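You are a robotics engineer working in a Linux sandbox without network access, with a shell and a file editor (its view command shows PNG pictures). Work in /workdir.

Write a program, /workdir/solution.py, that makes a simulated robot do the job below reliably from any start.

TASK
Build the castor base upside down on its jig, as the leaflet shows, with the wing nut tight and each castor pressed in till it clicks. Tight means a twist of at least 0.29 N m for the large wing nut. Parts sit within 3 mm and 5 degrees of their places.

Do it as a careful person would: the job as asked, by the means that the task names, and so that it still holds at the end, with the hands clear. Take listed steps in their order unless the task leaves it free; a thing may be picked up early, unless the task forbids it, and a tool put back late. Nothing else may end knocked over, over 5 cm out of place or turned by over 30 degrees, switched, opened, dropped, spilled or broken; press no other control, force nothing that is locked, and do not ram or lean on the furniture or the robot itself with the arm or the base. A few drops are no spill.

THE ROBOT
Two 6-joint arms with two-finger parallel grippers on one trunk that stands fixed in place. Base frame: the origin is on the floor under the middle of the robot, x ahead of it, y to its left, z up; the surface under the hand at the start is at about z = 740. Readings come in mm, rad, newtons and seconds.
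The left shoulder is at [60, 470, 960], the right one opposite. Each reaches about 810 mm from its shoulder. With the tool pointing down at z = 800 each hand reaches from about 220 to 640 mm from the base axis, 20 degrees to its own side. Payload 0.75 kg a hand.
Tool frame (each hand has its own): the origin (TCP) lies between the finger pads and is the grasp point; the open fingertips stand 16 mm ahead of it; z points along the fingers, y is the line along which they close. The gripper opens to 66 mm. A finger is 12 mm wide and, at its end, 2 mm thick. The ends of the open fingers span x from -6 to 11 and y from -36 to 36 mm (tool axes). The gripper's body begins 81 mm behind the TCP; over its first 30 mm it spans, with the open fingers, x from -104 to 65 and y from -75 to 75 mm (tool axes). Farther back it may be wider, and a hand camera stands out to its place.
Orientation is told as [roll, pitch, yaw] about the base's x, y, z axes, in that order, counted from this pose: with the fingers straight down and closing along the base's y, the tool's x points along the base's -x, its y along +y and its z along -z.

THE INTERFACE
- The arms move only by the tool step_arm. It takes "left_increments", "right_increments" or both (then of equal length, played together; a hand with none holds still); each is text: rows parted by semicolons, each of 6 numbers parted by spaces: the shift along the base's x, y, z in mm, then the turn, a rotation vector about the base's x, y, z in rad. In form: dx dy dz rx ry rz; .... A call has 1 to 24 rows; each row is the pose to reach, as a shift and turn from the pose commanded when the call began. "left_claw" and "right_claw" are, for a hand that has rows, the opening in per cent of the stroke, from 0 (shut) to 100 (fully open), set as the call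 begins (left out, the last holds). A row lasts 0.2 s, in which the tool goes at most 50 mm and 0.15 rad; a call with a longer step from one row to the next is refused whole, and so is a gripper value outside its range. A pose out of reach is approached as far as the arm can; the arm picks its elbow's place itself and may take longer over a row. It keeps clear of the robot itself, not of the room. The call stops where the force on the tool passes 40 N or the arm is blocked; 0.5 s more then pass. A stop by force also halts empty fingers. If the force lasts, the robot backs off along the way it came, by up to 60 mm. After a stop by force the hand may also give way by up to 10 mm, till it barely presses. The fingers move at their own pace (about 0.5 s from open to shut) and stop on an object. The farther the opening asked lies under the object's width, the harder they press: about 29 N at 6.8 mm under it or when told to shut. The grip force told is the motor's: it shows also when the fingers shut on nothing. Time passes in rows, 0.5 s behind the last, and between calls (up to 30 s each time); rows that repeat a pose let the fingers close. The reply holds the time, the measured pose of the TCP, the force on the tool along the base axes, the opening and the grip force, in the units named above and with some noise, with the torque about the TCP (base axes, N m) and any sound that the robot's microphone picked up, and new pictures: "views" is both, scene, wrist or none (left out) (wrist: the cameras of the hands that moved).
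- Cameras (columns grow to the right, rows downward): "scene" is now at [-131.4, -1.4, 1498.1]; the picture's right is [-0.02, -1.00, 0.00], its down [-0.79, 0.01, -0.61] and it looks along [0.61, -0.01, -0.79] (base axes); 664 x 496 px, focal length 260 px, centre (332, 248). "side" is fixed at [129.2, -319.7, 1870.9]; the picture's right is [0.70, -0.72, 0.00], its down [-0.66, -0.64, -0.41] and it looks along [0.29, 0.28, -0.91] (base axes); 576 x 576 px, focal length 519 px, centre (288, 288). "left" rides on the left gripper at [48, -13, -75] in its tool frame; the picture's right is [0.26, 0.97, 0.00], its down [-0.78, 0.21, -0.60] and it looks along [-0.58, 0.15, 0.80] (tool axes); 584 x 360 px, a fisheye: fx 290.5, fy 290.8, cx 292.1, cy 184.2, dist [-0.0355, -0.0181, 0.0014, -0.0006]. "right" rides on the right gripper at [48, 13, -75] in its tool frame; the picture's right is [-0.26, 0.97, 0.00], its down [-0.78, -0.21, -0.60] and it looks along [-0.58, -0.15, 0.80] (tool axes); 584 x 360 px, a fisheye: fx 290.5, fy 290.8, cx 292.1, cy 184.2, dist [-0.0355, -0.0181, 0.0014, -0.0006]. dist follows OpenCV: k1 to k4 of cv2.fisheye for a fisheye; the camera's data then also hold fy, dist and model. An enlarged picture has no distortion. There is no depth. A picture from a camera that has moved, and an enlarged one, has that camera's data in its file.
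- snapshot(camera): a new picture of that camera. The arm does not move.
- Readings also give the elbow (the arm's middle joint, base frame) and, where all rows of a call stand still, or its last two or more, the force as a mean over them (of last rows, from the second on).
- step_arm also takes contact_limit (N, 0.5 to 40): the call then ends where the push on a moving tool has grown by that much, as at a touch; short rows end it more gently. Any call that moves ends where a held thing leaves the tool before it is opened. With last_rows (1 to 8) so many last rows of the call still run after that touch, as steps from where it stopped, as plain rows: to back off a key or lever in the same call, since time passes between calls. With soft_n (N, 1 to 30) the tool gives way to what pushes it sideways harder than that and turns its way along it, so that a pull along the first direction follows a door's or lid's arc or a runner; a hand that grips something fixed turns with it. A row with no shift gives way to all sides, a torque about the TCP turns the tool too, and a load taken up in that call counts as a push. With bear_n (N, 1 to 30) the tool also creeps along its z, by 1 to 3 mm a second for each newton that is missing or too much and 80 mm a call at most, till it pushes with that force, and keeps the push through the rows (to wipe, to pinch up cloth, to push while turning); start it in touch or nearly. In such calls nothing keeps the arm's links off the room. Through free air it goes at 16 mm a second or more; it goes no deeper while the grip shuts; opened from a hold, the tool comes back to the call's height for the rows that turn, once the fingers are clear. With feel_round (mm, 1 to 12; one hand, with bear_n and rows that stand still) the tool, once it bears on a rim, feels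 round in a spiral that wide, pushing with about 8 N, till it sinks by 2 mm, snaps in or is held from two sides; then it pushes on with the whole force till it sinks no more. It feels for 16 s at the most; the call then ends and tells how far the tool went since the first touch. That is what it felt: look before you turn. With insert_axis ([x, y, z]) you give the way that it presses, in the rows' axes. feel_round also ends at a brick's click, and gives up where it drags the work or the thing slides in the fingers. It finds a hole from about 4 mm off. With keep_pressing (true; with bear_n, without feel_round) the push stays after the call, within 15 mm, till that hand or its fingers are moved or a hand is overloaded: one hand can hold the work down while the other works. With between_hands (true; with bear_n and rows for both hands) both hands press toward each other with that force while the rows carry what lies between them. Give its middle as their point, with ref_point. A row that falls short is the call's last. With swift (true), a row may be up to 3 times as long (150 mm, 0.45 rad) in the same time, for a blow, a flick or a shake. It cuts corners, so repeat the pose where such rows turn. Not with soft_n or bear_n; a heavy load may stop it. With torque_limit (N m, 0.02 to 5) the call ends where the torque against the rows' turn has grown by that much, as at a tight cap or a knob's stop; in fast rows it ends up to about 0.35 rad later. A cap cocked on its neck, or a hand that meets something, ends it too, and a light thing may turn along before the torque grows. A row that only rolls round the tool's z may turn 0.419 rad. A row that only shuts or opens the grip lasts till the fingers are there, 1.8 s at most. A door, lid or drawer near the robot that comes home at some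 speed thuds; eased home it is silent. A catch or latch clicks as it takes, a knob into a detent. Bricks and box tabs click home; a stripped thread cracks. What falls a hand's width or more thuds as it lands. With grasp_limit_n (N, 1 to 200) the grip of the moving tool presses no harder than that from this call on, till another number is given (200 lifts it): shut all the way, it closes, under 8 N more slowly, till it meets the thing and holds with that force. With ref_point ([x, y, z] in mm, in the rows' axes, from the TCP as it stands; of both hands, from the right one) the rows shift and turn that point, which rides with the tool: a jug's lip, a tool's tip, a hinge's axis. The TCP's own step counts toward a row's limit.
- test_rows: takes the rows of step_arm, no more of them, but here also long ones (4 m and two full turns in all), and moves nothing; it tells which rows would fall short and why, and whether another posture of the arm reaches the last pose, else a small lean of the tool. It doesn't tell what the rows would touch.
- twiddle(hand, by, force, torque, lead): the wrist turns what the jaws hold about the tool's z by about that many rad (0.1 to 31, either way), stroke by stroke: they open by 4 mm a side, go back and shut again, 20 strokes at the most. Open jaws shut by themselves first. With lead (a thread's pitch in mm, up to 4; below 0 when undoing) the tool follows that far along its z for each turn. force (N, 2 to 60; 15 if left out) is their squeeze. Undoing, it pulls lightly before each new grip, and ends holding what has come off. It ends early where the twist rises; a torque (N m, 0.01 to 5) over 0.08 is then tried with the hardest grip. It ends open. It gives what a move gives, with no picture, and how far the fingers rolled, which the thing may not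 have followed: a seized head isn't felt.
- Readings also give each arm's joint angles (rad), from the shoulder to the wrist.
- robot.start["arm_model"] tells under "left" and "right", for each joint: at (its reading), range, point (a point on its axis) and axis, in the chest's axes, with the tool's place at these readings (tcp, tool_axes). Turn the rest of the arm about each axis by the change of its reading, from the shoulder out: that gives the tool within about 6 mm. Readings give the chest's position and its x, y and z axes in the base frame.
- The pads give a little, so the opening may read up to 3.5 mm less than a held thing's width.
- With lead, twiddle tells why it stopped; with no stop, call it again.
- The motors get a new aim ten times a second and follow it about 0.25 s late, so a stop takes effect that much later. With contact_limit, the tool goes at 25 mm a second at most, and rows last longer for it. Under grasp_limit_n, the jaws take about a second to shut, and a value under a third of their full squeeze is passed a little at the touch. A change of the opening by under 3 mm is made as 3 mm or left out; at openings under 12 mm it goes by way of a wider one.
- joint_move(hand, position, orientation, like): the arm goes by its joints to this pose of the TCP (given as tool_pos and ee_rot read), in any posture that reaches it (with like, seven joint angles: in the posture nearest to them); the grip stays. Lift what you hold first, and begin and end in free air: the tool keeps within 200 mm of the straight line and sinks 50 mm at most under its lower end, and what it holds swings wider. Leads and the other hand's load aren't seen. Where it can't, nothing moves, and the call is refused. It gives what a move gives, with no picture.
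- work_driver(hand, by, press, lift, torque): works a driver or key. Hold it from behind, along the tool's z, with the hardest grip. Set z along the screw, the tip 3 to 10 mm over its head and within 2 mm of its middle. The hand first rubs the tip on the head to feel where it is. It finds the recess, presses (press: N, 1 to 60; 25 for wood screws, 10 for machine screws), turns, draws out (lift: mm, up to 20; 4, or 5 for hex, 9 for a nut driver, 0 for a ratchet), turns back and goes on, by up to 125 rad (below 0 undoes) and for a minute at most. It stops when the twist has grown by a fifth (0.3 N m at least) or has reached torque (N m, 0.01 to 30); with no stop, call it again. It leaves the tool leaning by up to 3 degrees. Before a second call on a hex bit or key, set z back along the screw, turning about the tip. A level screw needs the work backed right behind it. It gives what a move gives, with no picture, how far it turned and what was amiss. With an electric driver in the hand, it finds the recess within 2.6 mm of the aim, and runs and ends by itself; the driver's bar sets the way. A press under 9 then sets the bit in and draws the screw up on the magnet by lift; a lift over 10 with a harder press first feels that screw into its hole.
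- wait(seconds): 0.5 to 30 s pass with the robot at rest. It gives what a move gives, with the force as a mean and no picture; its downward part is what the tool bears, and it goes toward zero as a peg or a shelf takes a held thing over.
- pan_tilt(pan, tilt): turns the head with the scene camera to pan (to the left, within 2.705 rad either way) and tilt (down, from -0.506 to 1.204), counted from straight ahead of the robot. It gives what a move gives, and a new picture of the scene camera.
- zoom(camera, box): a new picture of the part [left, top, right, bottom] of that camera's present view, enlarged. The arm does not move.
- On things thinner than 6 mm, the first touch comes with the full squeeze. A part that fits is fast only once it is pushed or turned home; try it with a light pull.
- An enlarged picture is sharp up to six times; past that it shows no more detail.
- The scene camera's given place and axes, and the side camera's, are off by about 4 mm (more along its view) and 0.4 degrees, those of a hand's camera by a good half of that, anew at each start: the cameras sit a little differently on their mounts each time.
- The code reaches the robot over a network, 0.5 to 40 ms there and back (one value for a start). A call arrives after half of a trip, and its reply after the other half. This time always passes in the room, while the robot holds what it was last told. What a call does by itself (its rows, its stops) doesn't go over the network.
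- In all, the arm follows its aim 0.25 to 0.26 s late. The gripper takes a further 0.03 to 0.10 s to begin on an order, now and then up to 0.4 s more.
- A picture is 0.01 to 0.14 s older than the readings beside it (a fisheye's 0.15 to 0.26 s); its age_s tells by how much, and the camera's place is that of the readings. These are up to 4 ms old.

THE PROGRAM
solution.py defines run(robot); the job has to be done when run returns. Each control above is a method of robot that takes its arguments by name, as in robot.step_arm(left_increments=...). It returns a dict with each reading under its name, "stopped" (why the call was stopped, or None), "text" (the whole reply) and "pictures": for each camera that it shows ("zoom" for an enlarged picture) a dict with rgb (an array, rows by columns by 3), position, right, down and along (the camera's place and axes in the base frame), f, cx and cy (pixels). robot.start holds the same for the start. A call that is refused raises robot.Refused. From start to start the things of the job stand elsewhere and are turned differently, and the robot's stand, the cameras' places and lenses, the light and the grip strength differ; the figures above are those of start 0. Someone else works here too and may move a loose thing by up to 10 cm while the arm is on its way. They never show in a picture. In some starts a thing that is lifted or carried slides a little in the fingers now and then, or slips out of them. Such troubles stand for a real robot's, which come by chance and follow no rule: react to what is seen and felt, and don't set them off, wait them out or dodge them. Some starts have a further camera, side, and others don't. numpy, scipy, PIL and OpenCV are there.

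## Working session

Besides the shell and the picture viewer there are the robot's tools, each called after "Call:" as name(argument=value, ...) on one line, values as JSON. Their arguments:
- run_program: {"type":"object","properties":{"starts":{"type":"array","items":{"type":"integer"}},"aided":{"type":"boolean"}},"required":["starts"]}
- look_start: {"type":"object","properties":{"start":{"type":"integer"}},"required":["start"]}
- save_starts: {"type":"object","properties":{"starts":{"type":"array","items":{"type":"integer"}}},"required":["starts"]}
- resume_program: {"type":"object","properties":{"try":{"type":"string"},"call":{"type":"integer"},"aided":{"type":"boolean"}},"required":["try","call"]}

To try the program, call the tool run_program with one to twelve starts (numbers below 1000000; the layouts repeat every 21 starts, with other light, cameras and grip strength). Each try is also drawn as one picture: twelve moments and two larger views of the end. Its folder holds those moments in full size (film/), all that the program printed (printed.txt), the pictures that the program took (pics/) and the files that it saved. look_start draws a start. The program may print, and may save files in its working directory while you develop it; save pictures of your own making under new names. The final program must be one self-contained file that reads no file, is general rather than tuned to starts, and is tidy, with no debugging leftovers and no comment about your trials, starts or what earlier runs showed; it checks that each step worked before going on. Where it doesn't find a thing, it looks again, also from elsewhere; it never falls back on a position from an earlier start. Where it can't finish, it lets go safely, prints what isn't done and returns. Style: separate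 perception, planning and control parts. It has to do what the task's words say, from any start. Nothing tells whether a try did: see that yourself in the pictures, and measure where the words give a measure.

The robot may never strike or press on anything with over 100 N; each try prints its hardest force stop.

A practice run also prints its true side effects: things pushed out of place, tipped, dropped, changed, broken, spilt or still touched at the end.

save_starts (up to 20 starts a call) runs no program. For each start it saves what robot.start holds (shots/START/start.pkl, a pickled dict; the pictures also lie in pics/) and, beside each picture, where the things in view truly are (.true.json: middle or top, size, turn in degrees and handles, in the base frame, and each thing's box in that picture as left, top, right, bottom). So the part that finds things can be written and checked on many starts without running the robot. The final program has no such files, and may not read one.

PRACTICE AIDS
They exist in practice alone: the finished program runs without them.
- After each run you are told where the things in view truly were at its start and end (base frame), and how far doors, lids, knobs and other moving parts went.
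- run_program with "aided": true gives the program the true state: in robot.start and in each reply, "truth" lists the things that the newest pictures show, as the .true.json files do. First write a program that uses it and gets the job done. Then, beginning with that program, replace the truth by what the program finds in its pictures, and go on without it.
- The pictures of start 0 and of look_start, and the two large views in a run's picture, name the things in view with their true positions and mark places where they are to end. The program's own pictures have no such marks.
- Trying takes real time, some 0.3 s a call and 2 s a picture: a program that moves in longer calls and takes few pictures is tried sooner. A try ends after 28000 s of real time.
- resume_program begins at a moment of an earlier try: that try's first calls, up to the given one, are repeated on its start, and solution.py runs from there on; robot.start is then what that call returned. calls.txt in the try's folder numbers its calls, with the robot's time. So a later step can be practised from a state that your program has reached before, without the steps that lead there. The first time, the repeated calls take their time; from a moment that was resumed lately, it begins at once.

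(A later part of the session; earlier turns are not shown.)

```bash
cd /workdir && cat src/41_work.py
```

```text
def field(point, half):
    """The corners of a cube round a point, for a picture to take in."""
    return point + half * np.array(list(itertools.product((-1, 1), repeat=3)))


class Worker:
    """The skills: moving about, looking, taking, putting down, seating and turning the hub."""

    def __init__(self, rig, scene):
        self.rig, self.scene = rig, scene
        self.observer, self.planner = Observer(scene), Planner(scene, rig.arms)

    def travel(self, arm, pose, opening=None, rest=0):
        """Takes a hand through free air to a pose, and keeps it still there for some rows."""
        chain, points = arm.chain, arm.points() if opening is None else arm.points(opening)
        q = chain.solve(pose)
        resync = norm(difference(pose, arm.pose)[:3]) > 150 and chain.allows(q, 0.04)
        for _ in range(2):
            route = Space(self.scene).route(chain, arm.q, q, points, arm.mass) if chain.allows(q, -0.03) else None
            if route is None:
                raise Trouble(f"the {arm.side} arm has no free way to where it is needed")
            arm.follow(route, opening, 0 if resync else rest)
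            if abs(arm.q - q).max() < 0.12:
                break
        else:
            raise Trouble(f"the {arm.side} arm does not get to where it is needed")
        if resync:
            with contextlib.suppress(Trouble):
                arm.sync(q)
            arm.send([arm.aim] * rest)

    def park(self, but=None):
        for arm in self.rig.arms:
            pose = park_pose(arm.chain)
            if arm is not but and norm(difference(pose, arm.pose)[:3]) > 50:
                self.travel(arm, pose)

    def look_from(self, arm, tool, opening=None):
        """Brings a hand to where its camera has a good view of what it would grip at a tool pose."""
        pose = Space(self.scene).above(look_pose(tool), arm.points(opening or arm.opening), 6)
        self.travel(arm, pose, opening, rest=2)

    def picture_of(self, arm, body):
        return arm.picture(apply(body.pose, body.shape.corners(22)))

    def calibrate(self):
        """Looks at the hub from some sides with each hand, to learn how the arms truly stand."""
        hub, calibration = self.scene.hub, Calibration(self.rig.arms, self.scene.hub)
        for arm in self.rig.arms:
            found = 0
            for view in ((0, 55, 240), (40, 45, 230), (0, 58, 240, 69), (-40, 45, 230), (0, 58, 240, -69),
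                         (20, 38, 270), (-20, 38, 270), (0, 45, 300)):
                pose = view_pose(arm, self.scene.centre + 50 * EZ, *view)
                if found < 5 and arm.chain.allows(arm.chain.solve(pose), 0.05):
                    self.travel(arm, pose, arm.STROKE, rest=2)
                    picture = arm.picture()
                    if mount := find_mount(picture, arm.mount, arm.fingers()):
                        calibration.add(arm, mount, False)
                    if find_camera(picture, hub, 0.05 if found else 0.2):
                        calibration.add(arm, picture.camera, True)
                        calibration.solve()
                        found += 1
            self.park()
            if found < 3:
                raise Trouble(f"the {arm.side} hand's camera does not find the hub")

    def survey(self):
        """Looks over the work top with the head, and from close by at fitted parts that it misses."""
        self.park()
        view, gone = self.rig.head_view(), []
        for shape, slot in self.observer.overview(view):
            seat = (self.scene.hub.pose @ seat_pose(shape, slot))[:3, 3]
            arm = self.approach(seat)
            if arm and not self.observer.confirm(arm.picture(field(seat, 70)), shape, slot):
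                gone.append(self.scene.fitted.pop((shape, slot)))
        if gone:
            self.observer.overview(view)

    def approach(self, point):
        """Brings a hand to where its camera has a wide view of a point; gives the arm, or None."""
        arm = min(self.rig.arms, key=lambda arm: norm(point - arm.chain.shoulder))
        space = Space(self.scene)
        for view in itertools.product((0, 35, -35), (70, 58, 82, 46), (260, 320)):
            pose = view_pose(arm, point, *view)
            if arm.chain.allows(arm.chain.solve(pose), 0.05) and space.clearance(pose, arm.points()) > space.GAP:
                self.park(but=arm)
                self.travel(arm, pose, arm.STROKE, rest=2)
                return arm
        return None

    def inspect(self, point, shape):
        """Looks for loose parts of a kind round a point, with the camera of the nearer hand."""
        if arm := self.approach(point):
            self.observer.close_view(arm.picture(), shape)

    def sight(self, move):
        """Looks closely at a move's part; gives the number of the grip to take it with, and the picture."""
        arm, body, grips = move.arm, move.body, GRIPS[move.body.shape]
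        grip = self.planner.grip_for(move, 0.15)
        self.park(but=arm)
        for _ in range(3):
            self.look_from(arm, body.pose @ grips.poses[grip], grips.openings[grip])
            view = self.picture_of(arm, body)
            if not self.observer.refine(view, body):
                self.scene.forget(body)
                self.inspect(body.centre, body.shape)
                raise Mislaid(body)
            grip = self.planner.grip_for(move, 1.0)
            if grip is None:
                raise Replan
            if abs(arm.chain.solve(look_pose(body.pose @ grips.poses[grip])) - arm.q).max() < 0.6:
                break
        return grip, view

    def reach(self, arm, tool, opening):
        """Brings the open fingers down round what they are to grip."""
        over = Space(self.scene).above(tool, hand_points(arm.chain, opening))
        self.travel(arm, over, opening)
        arm.settle(over, 1.5, 5.0, 1.5 * DEG, tries=2)
        arm.line(tool, pace=10)
        if difference(tool, arm.pose)[2] < -7:
            raise Trouble("the fingers met something on their way down")
        arm.settle(tool, 0.9, 1.1, 1.5 * DEG, tries=3)

    def grasp(self, arm, body, grip):
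        grips = GRIPS[body.shape]
        self.reach(arm, body.pose @ grips.poses[grip], grips.openings[grip])
        arm.grip(0)
        if not -4.5 < arm.opening - grips.widths[grip] < 3:
            raise Trouble(f"the fingers did not close on the {body.shape.name} as planned")
        held = inverse(arm.pose) @ body.pose
        held = shift(0, -(held @ grips.poses[grip])[1, 3], 0) @ held
        self.scene.loose.remove(body)
        arm.load = Load(body.shape, body.pose, held, grips.widths[grip], grips.openings[grip], grips.presses[grip])

    def lift(self, arm):
        start = arm.pose
        for _ in range(2):
            if difference(arm.pose, start)[2] < 14:
                arm.trace([raised(arm.pose, height) for height in (4, 9, 18, 32)])
        self.check_grip(arm)

    def check_grip(self, arm):
        if arm.opening < arm.load.width - 8:
            raise Trouble(f"the {arm.load.shape.name} has slipped out of the fingers")

    def look_at_load(self, arm, around=np.zeros((0, 3))):
        """Fits the held part anew; gives the picture, which takes in some more points, and the part's body."""
        self.check_grip(arm)
        load = arm.load
        cloud = apply(load.held, load.shape.cloud)
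        view = arm.picture(np.r_[around, apply(arm.pose, cloud[np.linalg.norm(cloud, axis=1) < 65]),
                                 field(apply(arm.pose, PAD), 22)])
        body = self.observer.find_load(view, arm.pose, load)
        return view, body or Body(arm.pose @ load.held, shape=load.shape)

    def release(self, arm, expected):
        """Lets go and looks where the part has come to rest; gives the picture and the part's body."""
        load, tool = arm.load, arm.pose
        arm.relax()
        arm.grip(load.opening)
        arm.load, body = None, Body(expected, shape=load.shape)
        self.scene.loose.append(body)
        self.look_from(arm, tool)
        view = self.picture_of(arm, body)
        if not self.observer.find_released(view, body):
            self.scene.loose.remove(body)
            raise Mislaid(body)
        return view, body

    def put_down(self, arm, staging=None):
        """Puts the held part on a free place of the work top."""
        load = arm.load
        staging = staging or self.planner.staging(Body(arm.pose @ load.held, shape=load.shape))
        for _ in range(3):
            place, held = staging.best(Space(self.scene), arm, load), load.held
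            self.travel(arm, raised(place, 25) @ inverse(held), rest=2)
            self.look_at_load(arm)
            if norm(difference(load.held, held)[3:]) < 8 * DEG:
                break
        tool = place @ inverse(load.held)
        arm.line(raised(tool, 6), pace=10)
        arm.settle(raised(tool, 5), 3.0, 1.5, 1.0 * DEG, tries=2)
        arm.line(raised(tool, -2.5), pace=3, free=False)
        self.release(arm, place)

    def seat(self, arm):
        """Puts the held part into an empty seat, or down again if it is not held so that it can go in."""
        load = arm.load
        for _ in range(3):
            choice, held = self.planner.seat_for(arm, load), load.held
            if choice is None:
                self.put_down(arm)
                return
            insertion = Insertion(self, arm, *choice)
            insertion.sight()
            if norm(difference(load.held, held)[3:]) < 4 * DEG:
                break
        insertion.enter()
        self.finish(insertion)

    def finish(self, insertion):
        """Takes a part the rest of the way into its seat, lets go and checks that it sits."""
        arm, shape = insertion.arm, insertion.shape
        if arm.load.presses:
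            clicked = insertion.press()
        else:
            clicked = False
            arm.line(insertion.tool(insertion.fitting.end), pace=6, free=False)
        view, body = self.release(arm, insertion.seat)
        slot = self.observer.seated_slot(view, body)
        if slot is None:
            raise Replan
        if clicked or shape is not CASTOR:
            self.scene.adopt(body, slot)

    def carry_out(self, move):
        """Takes a loose part to its seat or to a staging place. One that sits already is left there."""
        arm, body = move.arm, move.body
        grip, view = self.sight(move)
        slot = self.observer.seated_slot(view, body) if body.shape is self.scene.next_shape() else None
        if slot is not None and body.shape is not CASTOR:
            self.scene.adopt(body, slot)
            return
        self.planner.tried.append(body.pose @ GRIPS[body.shape].poses[grip])
        self.grasp(arm, body, grip)
        if slot is not None and arm.load.presses:
            insertion = Insertion(self, arm, slot, self.scene.seat_like(body, slot))
            insertion.look()
            self.finish(insertion)
        else:
            self.lift(arm)
            if move.staging:
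                self.put_down(arm, move.staging)
            else:
                self.seat(arm)
        self.planner.tried.pop()

    def turn_hub(self, angle):
        """Turns the hub by as much of an angle as one push on a leg can."""
        push = self.planner.push(angle)
        if push is None:
            raise Trouble("no leg is within reach to turn the hub by")
        arm, scene = push.arm, self.scene
        riders = {body: inverse(scene.hub.pose) @ body.pose for body in scene.riders()}
        self.park(but=arm)
        self.travel(arm, Space(scene).above(push.start, hand_points(arm.chain, 0)), 0)
        arm.line(push.start, pace=12)
        arm.settle(push.start, 2.0, 2.0, 2 * DEG, tries=1)
        arm.line(push.path[0], pace=6)
        arm.trace(push.path[1:], rest=1, free=False)
        for count in range(4):
            lack = wrap(heading(apply(push.path[-1], TIP) - scene.centre) - heading(apply(arm.pose, TIP) - scene.centre))
            if lack * np.sign(angle) < 1.5 * DEG or count == 3:
                break
            arm.catch_up(push.path[-1])
        scene.turn_hub(push.angle - lack)
        for body, pose in riders.items():
            body.pose = scene.hub.pose @ pose
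        arm.line(arm.pose @ inverse(push.path[0]) @ blend(push.path[0], push.start, 0.6), pace=6)
        self.travel(arm, Space(scene).above(look_pose(arm.pose), arm.points(50), 6))
        arm.grip(50)
        self.look_at_leg(arm, push.slot)

    def look_at_leg(self, arm, slot):
        leg = Body(self.scene.hub.pose @ seat_pose(LEG, slot), shape=LEG)
        pose = self.observer.find_leg(self.picture_of(arm, leg), leg.pose, slot)
        if pose is None:
            raise Trouble("a fitted leg is not where it should be")
        return pose

    def tighten(self):
        """Holds a leg with one hand and runs the nut down with the other till it is tight."""
        fork = self.planner.fork()
        brace = fork and self.planner.brace(fork)
        if not brace:
            raise Trouble("the nut and a leg are not both within reach")
        helper, slot, grip = brace
        self.park(but=helper)
        self.look_from(helper, self.scene.hub.pose @ seat_pose(LEG, slot) @ grip, 60)
        self.reach(helper, self.look_at_leg(helper, slot) @ grip, 60)
        helper.grip(0)
        if abs(helper.opening - 33) > 5:
            raise Trouble("the fingers did not close on a leg's end")
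        helper.line(raised(helper.pose, -2), free=False)
        self.travel(fork.arm, fork.pose(STUD_TOP + 32), Arm.STROKE, rest=2)
        Spanner(self, fork).run()
        self.park(but=helper)
        helper.grip(60)

    def recover(self):
        """Frees the hands after a step that went wrong, and puts down what they still carry."""
        for arm in sorted(self.rig.arms, key=lambda arm: norm(arm.pose[:2, 3] - self.scene.centre[:2])):
            if arm.load and arm.opening < arm.load.width - 8:
                arm.load = None
            if not arm.load and 5 < arm.opening < 55:
                arm.relax()
                arm.grip(arm.opening + 10)
            if way_up := Space(self.scene).climb(arm.chain, arm.q, arm.points(), arm.mass)[1:]:
                arm.follow(way_up, free=False)
            if not arm.synced:
                arm.sync()
        for arm in self.rig.arms:
            if arm.load:
                self.put_down(arm)

    def let_go(self, arm):
        """Lowers what a hand holds till it bears on something, and leaves it there."""
        load, start = arm.load, arm.pose
        height = apply(start @ load.held, load.shape.cloud)[:, 2].min() - TABLE
        with contextlib.suppress(Trouble):
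            for drop in np.arange(8, height + 12, 8):
                arm.line(raised(start, -drop), pace=4, free=False)
                if difference(arm.pose, start)[2] > 7 - drop:
                    break
        arm.relax()
        arm.grip(load.opening)
        arm.load = None


class Insertion:
    """Bringing a held part into a seat, by what the hand's camera sees of both."""

    OFFSETS = np.array([(0, 0, 0), (0, 0, 0), (1, 0, 0), (-0.5, 0.9, 0), (-0.5, -0.9, 0)])     # of the tries

    def __init__(self, worker, arm, slot, seat):
        self.worker, self.arm, self.slot, self.shape = worker, arm, slot, arm.load.shape
        self.fitting = FITTINGS[self.shape]
        self.support = worker.scene.hub.pose @ support_pose(self.shape, slot)
        self.local, self.offset = inverse(self.support) @ seat, np.zeros(3)

    @property
    def seat(self):
        return self.support @ self.local

    @property
    def tip(self):
        """The part's leading end, in the tool's frame."""
        return apply(self.arm.load.held, self.fitting.tip)

    @property
    def miss(self):
        """Where the leading end is, from where it is when the part sits."""
        return apply(self.arm.pose, self.tip) - apply(self.seat, self.fitting.tip) - self.offset

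    @property
    def entered(self):
        entry, bite = self.fitting.entry, self.fitting.bite
        return self.miss[2] < entry - bite and norm(self.miss[:2]) < max(2 * bite, 3)

    def tool(self, height):
        return shift(self.offset + height * EZ) @ self.seat @ inverse(self.arm.load.held)

    @property
    def mouth(self):
        return apply(self.seat, self.fitting.tip) + self.fitting.entry * EZ

    def look(self, doubt=3.0):
        """Fits the part and its seat anew; tells whether the seat was seen."""
        on_leg = self.fitting.support is LEG
        around = field(self.mouth, 32) if on_leg else field(self.worker.scene.centre + 55 * EZ, 45)
        view, body = self.worker.look_at_load(self.arm, np.r_[around, field(self.mouth, 20)])
        support = self.worker.observer.find_support(view, self.shape, self.slot, self.support, [body], doubt)
        if support is not None:
            self.support = support
        return support is not None

    def sight(self):
        """Finds the seat from over it, or from farther back if it is not well in the picture there."""
        arm, space, over = self.arm, Space(self.worker.scene), self.tool(self.fitting.entry + 14)
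        back = unit((over @ arm.mount)[:3, 2] * [-1, -1, 0])
        poses = [over] + [space.above(shift(back * distance) @ over, arm.points(), 5) for distance in (35, 70, 105)]
        poses = [pose for pose in poses if arm.chain.allows(arm.chain.solve(pose), -0.02)]
        poses.sort(key=lambda pose: -min(arm.margin(pose, self.mouth), 35))
        for pose in poses[:3]:
            self.worker.travel(arm, pose, rest=2)
            if self.look():
                return
        raise Trouble(f"the seat of the {self.shape.name} is not to be seen")

    def align(self):
        """Brings the leading end just over the mouth."""
        height, play = self.fitting.entry + 3.5, self.fitting.play
        if norm(self.miss[:2]) > 25:
            self.worker.travel(self.arm, self.tool(height + 10))
        self.arm.line(self.tool(height + 1), pace=8)
        for _ in range(3):
            self.arm.settle(self.tool(height), 0.75 * play, 1.8, 0.7 * DEG, tries=4, point=self.tip)
            self.arm.send([self.arm.aim])
            self.look(doubt=1.0)
            if norm(self.miss[:2]) < play and norm(difference(self.tool(height), self.arm.pose)[3:]) < 1.3 * DEG:
                return

    def enter(self):
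        """Gets the leading end into the mouth. Where it lands on the rim it is slid in, or offered anew."""
        entry, drift = self.fitting.entry, np.zeros(3)
        depth = entry - self.fitting.bite - (6 if self.fitting.firm else 3.5)
        for offset in self.OFFSETS:
            self.offset = offset * self.fitting.play - drift
            self.align()
            self.arm.line(self.tool(depth), pace=4, rest=1, free=False)
            self.offset = np.zeros(3)
            seen = self.look()
            drift = np.clip(drift + self.miss * [0.5, 0.5, 0], -2, 2)
            for _ in range(2 if self.fitting.firm else 0):
                if seen and not self.entered and norm(self.miss[:2]) < 5:
                    self.slide(depth)
                    seen = self.look()
            if self.entered:
                return
            self.arm.line(raised(self.arm.pose, entry + 6 - self.miss[2]), pace=6)
            if not seen:
                self.sight()
        raise Trouble(f"the {self.shape.name} does not go into its seat")

    def slide(self, depth):
        """Sweeps the leading end over the mouth; the farther sideways, since the arm is softest that way."""
        miss, tool = self.miss * [1, 1, 0], self.tool(depth)
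        sideways = unit(np.cross(EZ, self.mouth - self.arm.chain.shoulder))
        sweep = -unit(miss + 2 * sideways * (miss @ sideways)) * (norm(miss) + 3.5)
        self.arm.trace([shift(sweep * share) @ tool for share in (0.4, 0.7, 1, 1, 0.3, -0.4, 0)], rest=1, free=False)

    def press(self):
        """Presses the part down, harder and harder; tells whether it clicked."""
        arm, snaps = self.arm, self.worker.rig.snaps
        arm.line(self.tool(2), pace=4, free=False)
        for force in (10, 16, 21, 25, 29, 32):
            arm.press(self.tool(0.5), self.tip, force)
            if self.worker.rig.snaps > snaps:
                return True
        return False


class Spanner:
    """Running the wing nut down by half turns, with the fingers astride it."""

    TIGHT_LAG = 5.5 * DEG       # of the roll joint: some 0.7 N m, well over what is asked
    ASTRIDE, END = 26.0, 2.95

    def __init__(self, worker, fork):
        self.worker, self.scene, self.fork, self.arm = worker, worker.scene, fork, fork.arm
        self.posture = fork.arm.q

    def run(self):
        height = self.measure()
        for count in range(24):
            self.lower(self.fork.pose(max(HUB_TOP + DISC_TOP + WASHER_TOP + height + 4, 87)), first=not count)
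            firm = self.stroke(slowly=height < 0.9)
            height = self.measure()
            if firm and height < 0.5:
                self.scene.tight = True
                return
        raise Trouble("the wing nut does not come down")

    def measure(self):
        """The nut's height over the washer."""
        height = self.worker.observer.find_nut(self.arm.picture(field(self.scene.centre + 78 * EZ, 45)))
        if height is None:
            raise Trouble("the wing nut is not to be seen on the stud")
        return height

    def lower(self, pose, first):
        """Keeps the hand at a pose. Once it has rolled, its joints have shaken free of their friction."""
        miss = apply(pose, PAD) - apply(self.arm.pose, PAD)
        if first or norm(miss) > 12:
            self.arm.line(pose, pace=8)
            self.arm.settle(pose, 1.0, 1.5, 1.0 * DEG, point=PAD)
        elif norm(miss) > 1.5:
            self.arm.catch_up(pose)

    def stroke(self, slowly):
        """Turns the nut by up to half a turn; tells whether it came up tight."""
        arm, firm, self.posture = self.arm, False, self.arm.q
        self.roll(self.fork.roll_for(self.scene.hub.pose @ self.scene.fitted[NUT, 0]))
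        for count in range(60):
            lag = np.subtract(*arm.rolled)
            step = (0.25 if lag < 2 * DEG else 0.12) if slowly else math.inf
            self.roll(min(arm.rolled[0] + step, self.END), *(() if count else (self.ASTRIDE, 3)))
            firm = np.subtract(*arm.rolled) > self.TIGHT_LAG
            if firm or arm.rolled[0] > self.END - 0.01:
                break
        self.roll(arm.rolled[1] - 0.2, arm.STROKE)
        self.roll(0, arm.STROKE, 1)
        return firm

    def roll(self, angle, opening=None, pause=0):
        """Rolls the hand. The robot stops where a wing slips off a finger, which does no harm."""
        try:
            self.arm.roll(angle, opening, pause)
        except Stopped:
            self.arm.sync(np.r_[self.posture[:5], self.arm.q[5]])
```

```bash
cd /workdir && cat src/33_plan.py src/32_grips.py
```

```text
@dataclasses.dataclass
class Move:
    """Taking a loose part: to its seat, or to a staging place if there is one."""

    cost: float
    arm: "Arm"
    body: Body
    onward: np.ndarray          # for each grip, the cost of going on with it
    staging: "Staging" = None


class Staging:
    """The free places where a part may be put down, and the cost of going on from each."""

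    PENALTY = 4.0               # for each time that a part is put down and taken again

    def __init__(self, scene, arms, body, finish):
        """finish has, for each arm, the cost of seating the part with each grip."""
        space, grips = Space(scene, [body]), GRIPS[body.shape]
        self.poses, self.costs = self.places(scene, space, arms, body)
        rates = {arm: grips.rate(space, arm.chain, self.poses) for arm in arms}
        self.onward = {arm: np.full(len(grips.poses), NEVER) for arm in arms}
        self.values = self.costs
        for _ in range(2 if len(self.poses) else 0):
            self.values = self.costs + self.PENALTY + np.min([
                (rates[arm] + grips.costs + np.minimum(finish[arm], self.onward[arm])).min(1)
                for arm in arms], 0)
            self.onward = {arm: (rates[arm] + self.values[:, None]).min(0) for arm in arms}

    @staticmethod
    def places(scene, space, arms, body):
        """Some poses of the part on the bare work top, and what each costs for lack of room."""
        shape, grid = body.shape, Relief.grid()
        free = Relief.within(scene.top, 25) & (space.relief.height < TABLE + 1)
        room = cv2.distanceTransform(free.astype(np.uint8), cv2.DIST_L2, 5) * Relief.CELL
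        spots = []
        for arm in arms:
            reach = np.linalg.norm((grid - arm.chain.shoulder)[..., :2], axis=-1)
            merit = np.minimum(room, shape.radius + 60) - 0.25 * np.maximum(abs(reach - 410) - 70, 0)
            merit[(room < min(shape.radius, 30) + 8) | (reach > 680)] = -np.inf
            for _ in range(4):
                if np.isfinite(merit.max()):
                    spots.append(grid[np.unravel_index(merit.argmax(), merit.shape)])
                    merit[np.linalg.norm(grid - spots[-1], axis=-1) < 70] = -np.inf
        rests = resting(shape, [*STAGING_UPS[shape], body.pose[2, :3]], 18)
        extra = np.where(np.arange(len(rests)) < len(rests) - 18, 0.0, 3.0)
        poses = (shift(np.reshape(spots, (-1, 1, 3))) @ rests).reshape(-1, 4, 4)
        poses[:, :2, 3] -= (poses[:, :3, :3] @ shape.middle)[:, :2]
        least = room[Relief.cells(apply(poses, shape.cloud))].min(1)
        costs = np.tile(extra, len(spots)) + np.maximum(45 - least, 0) / 25
        return poses[least > 8], costs[least > 8]

    def best(self, space, arm, load):
        """The place for a part as it is held; where there is none, the one that it came from."""
        costs = space.rate(arm.chain, self.poses @ inverse(load.held), load.opening, load.width, arm.mass)
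        costs += np.minimum(self.values, self.costs + 30)
        return self.poses[costs.argmin()] if np.isfinite(costs).any() else load.origin


STAGING_UPS = {LEG: [EZ], DISC: [EZ], WASHER: [EZ], NUT: [EZ], BUSH: [EZ, (1, 0, 0.2)], CASTOR: [EY, -EY]}


class Planner:
    """Chooses the part, the arm, the grip and the seat, and how to turn the hub for them."""

    STEP = 6 * DEG              # of the hub's turns

    def __init__(self, scene, arms):
        self.scene, self.arms = scene, arms
        self.sectors = {}
        self.tried = []         # the tool's pose at each grip that has not led to its end
        self.hints = []         # where parts were last seen that have gone from there

    def seats(self, shape):
        """The slot and the pose of each way in which a part may go into an empty seat."""
        spins = FITTINGS[shape].spins
        pairs = list(itertools.product(self.scene.empty(shape), turn(EZ, np.arange(spins) * 2 * math.pi / spins)))
        return ([slot for slot, _ in pairs],
                np.array([self.scene.hub.pose @ seat_pose(shape, slot) @ spin for slot, spin in pairs]))

    def seating_costs(self, space, arm, shape, seats):
        """The cost of each seat (rows) with each grip, and of the pressing that may be left to do."""
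        grips = GRIPS[shape]
        costs = grips.seating + grips.rate(space, arm.chain, raised(seats, max(FITTINGS[shape].end, 0)),
                                           np.isfinite(grips.seating))
        left = costs[:, grips.presses].min(1) if grips.presses.any() else np.zeros(len(seats))
        return costs + np.where(grips.presses, 0, left[:, None]), left

    def seat_for(self, arm, load):
        """The best slot and pose for a part as it is held, or None."""
        space, (slots, seats) = Space(self.scene), self.seats(load.shape)
        tools = raised(seats, max(FITTINGS[load.shape].end, 0)) @ inverse(load.held)
        costs = space.rate(arm.chain, tools, load.opening, load.width, arm.mass)
        costs[np.isin(slots, [self.scene.slot_near(body) for body in self.scene.riders()])] = NEVER
        if not load.presses:
            costs += self.seating_costs(space, arm, load.shape, seats)[1]
        costs += 0.05 * abs(arm.chain.solve(tools) - arm.q).max(1)
        return (slots[costs.argmin()], seats[costs.argmin()]) if np.isfinite(costs).any() else None

    def taking_costs(self, body, arms, without=()):
        """For each arm, the cost of each grip on a loose part."""
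        space, grips = Space(self.scene, [body, *without]), GRIPS[body.shape]
        costs, tools = grips.costs.astype(float), body.pose @ grips.poses
        for tool in self.tried:
            relative = inverse(tool) @ tools
            costs += 1.5 * ((np.linalg.norm(relative[:, :3, 3], axis=1) < 12) & (np.trace(relative, 0, 1, 2) > 3.85))
        return {arm: costs + grips.rate(space, arm.chain, body.pose[None])[0] for arm in arms}

    def grip_for(self, move, nearness):
        """The number of the best grip for a move, or None; nearness favours the present posture."""
        arm = move.arm
        costs = self.taking_costs(move.body, [arm])[arm] + move.onward
        looks = arm.chain.solve(look_pose(move.body.pose @ GRIPS[move.body.shape].poses))
        costs += nearness * np.linalg.norm(looks - arm.q, axis=1)
        return costs.argmin() if np.isfinite(costs).any() else None

    def fitting_move(self, bodies):
        """The best next move toward seating one of some loose parts of a kind, or None."""
        shape, space = bodies[0].shape, Space(self.scene)
        seats = self.seats(shape)[1]
        finish = {arm: self.seating_costs(space, arm, shape, seats)[0].min(0) for arm in self.arms}
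        taking = {body: self.taking_costs(body, self.arms) for body in bodies if not self.scene.lying_on(body)}
        moves = [Move((costs[arm] + finish[arm]).min(), arm, body, finish[arm])
                 for body, costs in taking.items() for arm in self.arms]
        for body in sorted(taking, key=lambda body: min(costs.min() for costs in taking[body].values())):
            if not any(move.cost < Staging.PENALTY + 2 or move.staging for move in moves):
                moves += self.staging_moves(body, finish)
        moves = [move for move in moves if move.cost < NEVER]
        return min(moves, key=lambda move: move.cost) if moves else self.freeing_move(bodies)

    def staging(self, body, finish=None):
        return Staging(self.scene, self.arms, body, finish or dict.fromkeys(self.arms, GRIPS[body.shape].seating))

    def staging_moves(self, body, finish=None):
        staging, taking = self.staging(body, finish), self.taking_costs(body, self.arms)
        moves = [Move((taking[arm] + staging.onward[arm]).min(), arm, body, staging.onward[arm], staging)
                 for arm in self.arms]
        return [move for move in moves if move.cost < NEVER]

    def clearing_move(self, body):
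        """The best move that puts a part down elsewhere, where it is easy to take again; or None."""
        moves = [] if self.scene.lying_on(body) else self.staging_moves(body)
        return min(moves, key=lambda move: move.cost) if moves else None

    def freeing_move(self, bodies):
        """A move that takes away what lies on one of some parts or keeps the fingers off it."""
        for body in bodies:
            near = [other for other in self.scene.loose if other is not body
                    and norm(other.centre - body.centre) < other.shape.radius + body.shape.radius + 40]
            gains = {other: min(costs.min() for costs in self.taking_costs(body, self.arms, [other]).values())
                     for other in near}
            for other in self.scene.lying_on(body) or sorted(near, key=gains.get):
                if move := self.clearing_move(other):
                    return move
        return None

    def freeing_turn(self, bodies):
        """One of some parts, and the turn of the hub that takes the legs out of the way to it; or None."""
        scene, options = self.scene, []
        for angle in np.array([18, -18, 36, -36]) * DEG:
            if self.push(angle):
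                scene.turn_hub(angle)
                options += [(min(costs.min() for costs in self.taking_costs(body, self.arms).values()) + abs(angle),
                             body, angle) for body in bodies]
                scene.turn_hub(-angle)
        options = [option for option in options if option[0] < NEVER]
        return min(options, key=lambda option: option[0])[1:] if options else None

    def search_points(self):
        """The places to look at closely for a part that is missing, the likeliest first."""
        yield from self.hints[::-1][:2]
        places = [self.scene.centre + (x, y, 0) for y in range(-520, 521, 173) for x in (-170, 20, 190)]
        inside = Relief.within(self.scene.top, 0) & (self.scene.tall < TABLE + 100)
        last = self.hints[-1] if self.hints else self.scene.centre
        yield from sorted((place for place in places if inside[Relief.cells(place)]), key=lambda place: norm(place - last))

    def sector(self, arm, shape):
        """An arm's strain at a seat, for each STEP of the seat's direction from the hub."""
        if (arm, shape) not in self.sectors:
            grips, fitting = GRIPS[shape], FITTINGS[shape]
            good = grips.seating < 0.5
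            spins = turn(EZ, np.arange(0, fitting.spins, 2) * 2 * math.pi / fitting.spins)
            tools = seat_pose(shape, 0) @ spins[:, None] @ grips.poses[good]
            costs = grips.seating[good] + 1 + tools[..., 2, 2]
            self.sectors[arm, shape] = np.array([
                (costs + arm.chain.strain(arm.chain.solve(shift(self.scene.centre) @ turn(EZ, angle) @ tools))).min()
                for angle in np.arange(0, 2 * math.pi - 0.01, self.STEP)])
        return self.sectors[arm, shape]

    def hub_turn(self, bodies):
        """How far to turn the hub so that empty seats for these parts come within easy reach."""
        shape, scene = bodies[0].shape, self.scene
        if FITTINGS[shape].count == 1 or len(scene.empty(LEG)) == FITTINGS[LEG].count:
            return 0.0
        arm = min(self.arms, key=lambda arm: min(norm(body.centre - arm.chain.shoulder) for body in bodies))
        sector = self.sector(arm, shape)
        turns = np.arange(-30, 31) * self.STEP
        angles = heading(scene.hub.pose[:, 0]) + turns[:, None] + np.array(scene.empty(shape)) * 72 * DEG
        excess = np.interp(angles, np.arange(len(sector)) * self.STEP, np.minimum(sector - sector.min(), 9),
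                           period=2 * math.pi)
        if excess[turns == 0].min() < 1.0:
            return 0.0
        merit = (np.clip(1.6 - excess, 0, None) * (excess < 0.8)).sum(1) - 0.25 * abs(turns)
        merit -= 0.08 * abs(wrap(scene.turned + turns))
        for way in (1, -1):
            push = self.push(way * math.pi)
            merit -= np.where(turns * way > (abs(push.angle) if push else 0), 0.7 if push else NEVER, 0)
        return turns[merit.argmax()]

    def push(self, angle):
        """The fingertip's push on a leg that turns the hub by as much of an angle as it can; or None."""
        scene, way = self.scene, np.sign(angle)
        turns = turn(EZ, np.linspace(0, angle, 2 + int(abs(angle) / self.STEP)))
        pushes = []
        for arm, (shape, slot), radius, tilt, roll in itertools.product(
                self.arms, scene.fitted, (165, 120), (0, 15, 30), (0, math.pi)):
            if shape is LEG:
                axes = rot(EY * tilt * DEG) @ DOWN @ rot(EZ * roll)
                flank = 18.03 - (radius - 59.5) * 0.0406 + 4.5 + (165 - radius) * 0.03
                tool = turn(EZ, slot * 72 * DEG) @ frame(axes, [radius, -way * flank, 36] - axes @ TIP)
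                path = scene.hub.pose @ turns @ tool
                start = shift(scene.hub.pose[:3, :3] @ rot(EZ * slot * 72 * DEG) @ EY * -way * 17) @ path[0]
                q = arm.chain.solve(np.r_[[raised(start, 80)], path])
                jumps = abs(np.diff(q, axis=0)).max(1) > 0.7
                costs = np.maximum.accumulate(np.where(jumps, NEVER, arm.chain.strain(q[1:])))
                count = (costs < 2.5).sum() * arm.chain.allows(q[0])
                if count >= min(4, len(turns)):
                    done = angle * (count - 1) / (len(turns) - 1)
                    pushes.append(Push(costs[count - 1] * 0.1 + (165 - radius) / 200 - abs(done),
                                       arm, slot, done, start, path[:count]))
        space, bare = Space(scene), Space(scene, assembly=False)
        for push in sorted(pushes, key=lambda push: push.cost):
            points = hand_points(push.arm.chain, 0)
            if (space.crowding(push.start[None], points)[0] < 1 and space.crowding(push.path[:1], points[points[:, 2] < -12])[0] < 3
                    and bare.crowding(push.path, points).max() < 3):
                return push
        return None

    def fork(self):
        """The arm and the least tilt with which it reaches the nut at ease."""
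        for tilt in np.arange(8, 40) * DEG:
            for arm in self.arms:
                fork = Fork(arm, self.scene.centre, tilt)
                q = arm.chain.solve(np.array([fork.pose(STUD_TOP), fork.pose(STUD_TOP + 40)]))
                if q[0, 2] > 0.7 and arm.chain.allows(q).all():
                    return fork
        return None

    def brace(self, fork):
        """The other arm, a slot and a grip on its leg's end, well clear of the fork; or None."""
        arm = next(arm for arm in self.arms if arm is not fork.arm)
        swept = apply(fork.pose(STUD_TOP + 10) @ turn(EZ, np.arange(18) * 20 * DEG), hand_points(fork.arm.chain, 66))
        tree, points, options = KDTree(swept.reshape(-1, 3)), hand_points(arm.chain, 60), []
        grips = Grips(fan((SOCKET - 2, 0, 22), spokes((-20, 0, 20)), -EZ, range(-40, 41, 8), 33.9, 26))
        for slot in range(FITTINGS[LEG].count):
            leg = self.scene.hub.pose @ seat_pose(LEG, slot)
            costs = grips.rate(Space(self.scene, assembly=False), arm.chain, leg[None])[0]
            for cost, grip in zip(costs, grips.poses):
                if cost < NEVER and (gap := tree.query(apply(leg @ grip, points))[0].min()) > 20:
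                    options.append((cost + max(70 - gap, 0) / 15, slot, grip))
        return (arm, *min(options, key=lambda option: option[0])[1:]) if options else None


@dataclasses.dataclass
class Push:
    """Turning the hub by an angle, with shut fingers on the side of the leg in a slot."""

    cost: float
    arm: "Arm"
    slot: int
    angle: float
    start: np.ndarray           # the tool's pose a little off the leg
    path: np.ndarray


@dataclasses.dataclass
class Fork:
    """An arm that turns the nut with its fingers astride it, by rolling its tilted hand."""

    arm: "Arm"
    centre: np.ndarray
    tilt: float

    def pose(self, height):
        """The tool's pose, unrolled, with the fingertips about this high over the work top."""
        away = heading(self.centre - self.arm.chain.shoulder)
        axes = rot(EZ * away) @ rot(-EY * self.tilt) @ DOWN
        return frame(axes, self.centre + (height + 5) * EZ - axes[:, 2] * (TIP[2] - 5 / math.cos(self.tilt)))

    def roll_for(self, nut):
        """The roll to start a stroke from: with the fingers square to the wings."""
        rolls = np.arange(-2.9, 0.3, 0.02)
        closing = (self.pose(0) @ turn(EZ, rolls))[:, :3, 1]
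        return rolls[abs(closing @ nut[:3, 0]).argmin()]


NEVER = math.inf


def fan(point, closings, approach, tilts, width, room, cost=0.0, seating=lambda axes: NEVER, presses=False):
    """Grips on a point: closing along each of some lines, coming in at each tilt about that line.

    room is how much wider than the part the fingers open; seating gives, for the tool's axes in
    the part's frame, what it costs more to put the part in with that grip.
    """
    for closing, tilt, side in itertools.product(closings, tilts, (1, -1)):
        along = rot(np.asarray(closing) * tilt * DEG) @ approach
        axes = np.c_[np.cross(side * closing, along), side * closing, along]
        yield frame(axes, point - axes @ PAD), width, min(width + room, 66), cost, seating(axes), presses


def spokes(angles, axis=EZ, first=EY):
    return [rot(axis * angle * DEG) @ first for angle in angles]


def from_above(extra=0.0, camera_on_top=0.4):
    """A seating cost that favours the hand's camera looking in under the part."""
    return lambda axes: extra + (axes[2, 0] > 0.05) * camera_on_top if axes[2, 2] < -0.6 else NEVER


class Grips:
    """The ways to hold a kind of part of some mass (kg); the other fields have an entry for each grip."""

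    def __init__(self, *fans, mass=0.0):
        self.mass = mass
        fields = map(np.array, zip(*itertools.chain(*fans)))
        self.poses, self.widths, self.openings, self.costs, self.seating, self.presses = fields

    def rate(self, space, chain, poses, among=None):
        """The cost of each grip (columns) on a part at each of some poses (rows)."""
        among = np.ones(len(self.poses), bool) if among is None else among
        costs = np.full((len(poses), len(among)), NEVER)
        tools = (poses[:, None] @ self.poses[among]).reshape(-1, 4, 4)
        jaws = (np.tile(field[among], len(poses)) for field in (self.openings, self.widths))
        costs[:, among] = space.rate(chain, tools, *jaws, self.mass).reshape(len(poses), -1)
        return costs


def leg_grips():
    def head_in_sight(extra):
        return lambda axes: extra + 1.5 * axes[0, 2] ** 2 if axes[0, 0] > 0 else NEVER
    tilts = range(-35, 36, 7)
    for room, cost in ((22, 0), (12, 0.7)):
        yield fan((-45, 0, 24), [EY], -EZ, tilts, 34.6, room, cost, head_in_sight(0))
        yield fan((-20, 0, 22), [EY], -EZ, tilts, 32.6, room, cost, head_in_sight(0.6))
        yield fan((8, 0, 20), [EY], -EZ, tilts, 30.3, room, cost)
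        yield fan((SOCKET, 0, 26), spokes((-30, 0, 30)), -EZ, range(-30, 31, 15), 33.9, room, cost + 1.5)
    for tilt in range(-48, 49, 12):     # the socket's rim, for a leg that lies crosswise and far off
        height = 29 + 4.3 * math.cos(tilt * DEG) + 5.3 * abs(math.sin(tilt * DEG))
        yield fan((SOCKET, 0, height), spokes(range(45, 136, 15)), -EZ, [tilt], 33.9, 16, 3.0)


def castor_grips():
    def stem_in_sight(extra):
        return lambda axes: extra if axes[2, 0] < 0 else NEVER
    for side in (1, -1):
        for tilt, extra in ((28, 1.0), (35, 0), (40, 0.1), (45, 0.4)):      # the fork: firm enough to press
            yield fan(AXLE - 2 * EZ, [EX], side * EY, [-side * tilt], 44.4, 20, 0, stem_in_sight(extra), True)
        yield fan(AXLE - 2 * EZ, [EX], side * EY, -side * np.arange(-30, 16, 15), 44.4, 20)
        yield fan(AXLE - side * 15.5 * EY, spokes(range(0, 180, 15), EY, EX), side * EY,
                  range(-60, 61, 15), 40, 16)                               # a wheel's tread
    yield fan(AXLE, [EY], -EZ, range(0, 360, 15), 42.4, 18, 0,              # the wheels' faces
              lambda axes: 5 + (axes[0, 0] > 0) if axes[2, 2] < -0.7 else NEVER)


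def bush_grips():
    around = spokes(range(0, 180, 15))
    yield fan((0, 0, 23.5), around, -EZ, (-54, -47, -40, *range(-32, 33, 8), 40, 47, 54), 25, 17, 0, from_above())
    yield fan((0, 0, 23.5), around, -EZ, range(-36, 37, 18), 25, 8, 0.7, from_above())
    yield fan((0, 0, 23.5), around, -EZ, (-80, -64, 64, 80), 25, 17, 0.3)
    yield fan((0, 0, 9), around, EZ, (-50, -35, 0, 35, 50), 16, 20, 0.5)


def nut_grips():
    for room, cost in ((20, 0), (10, 0.7)):
        yield fan((0, 0, 9), spokes((-15, 0, 15)), -EZ, range(-40, 41, 8), 23, room, cost, from_above())
        yield fan((0, 0, 9), spokes((-30, 30)), -EZ, range(-24, 25, 8), 23, room, cost + 0.2, from_above())
    yield fan((0, 0, 19), [EX], -EZ, range(0, 360, 12), 49.6, 16, 1.0, from_above(1.0))
    for x in (-19, 19):                 # one wing, where there is no room for more
        yield fan((x, 0, 20), [EY], -EZ, range(-45, 46, 15), 4.7, 10, 2.0)


def washer_grips():
    around = spokes(range(0, 180, 15))
    yield fan((0, 0, -0.3), around, -EZ, range(-32, 33, 8), 30, 18, 0, from_above())
    for tilt in range(-32, 33, 8):      # for a washer that lies flat: with the fingertips just clear
        height = 4.3 * math.cos(tilt * DEG) + 5.3 * abs(math.sin(tilt * DEG)) + 0.3
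        yield fan((0, 0, height), around, -EZ, [tilt], 30, 18, 1.5, from_above())


def disc_grips():
    for step, tilts in ((15, range(-42, 43, 6)), (5, (-54, -51, -48, 48, 51, 54))):
        yield fan((0, 0, 12), spokes(range(0, 180, step)), -EZ, tilts, 40, 18, 0, from_above(camera_on_top=3))


GRIPS = {
    LEG: Grips(*leg_grips(), mass=0.25), DISC: Grips(*disc_grips(), mass=0.4), WASHER: Grips(*washer_grips()),
    NUT: Grips(*nut_grips()), BUSH: Grips(*bush_grips()), CASTOR: Grips(*castor_grips(), mass=0.06)}
```

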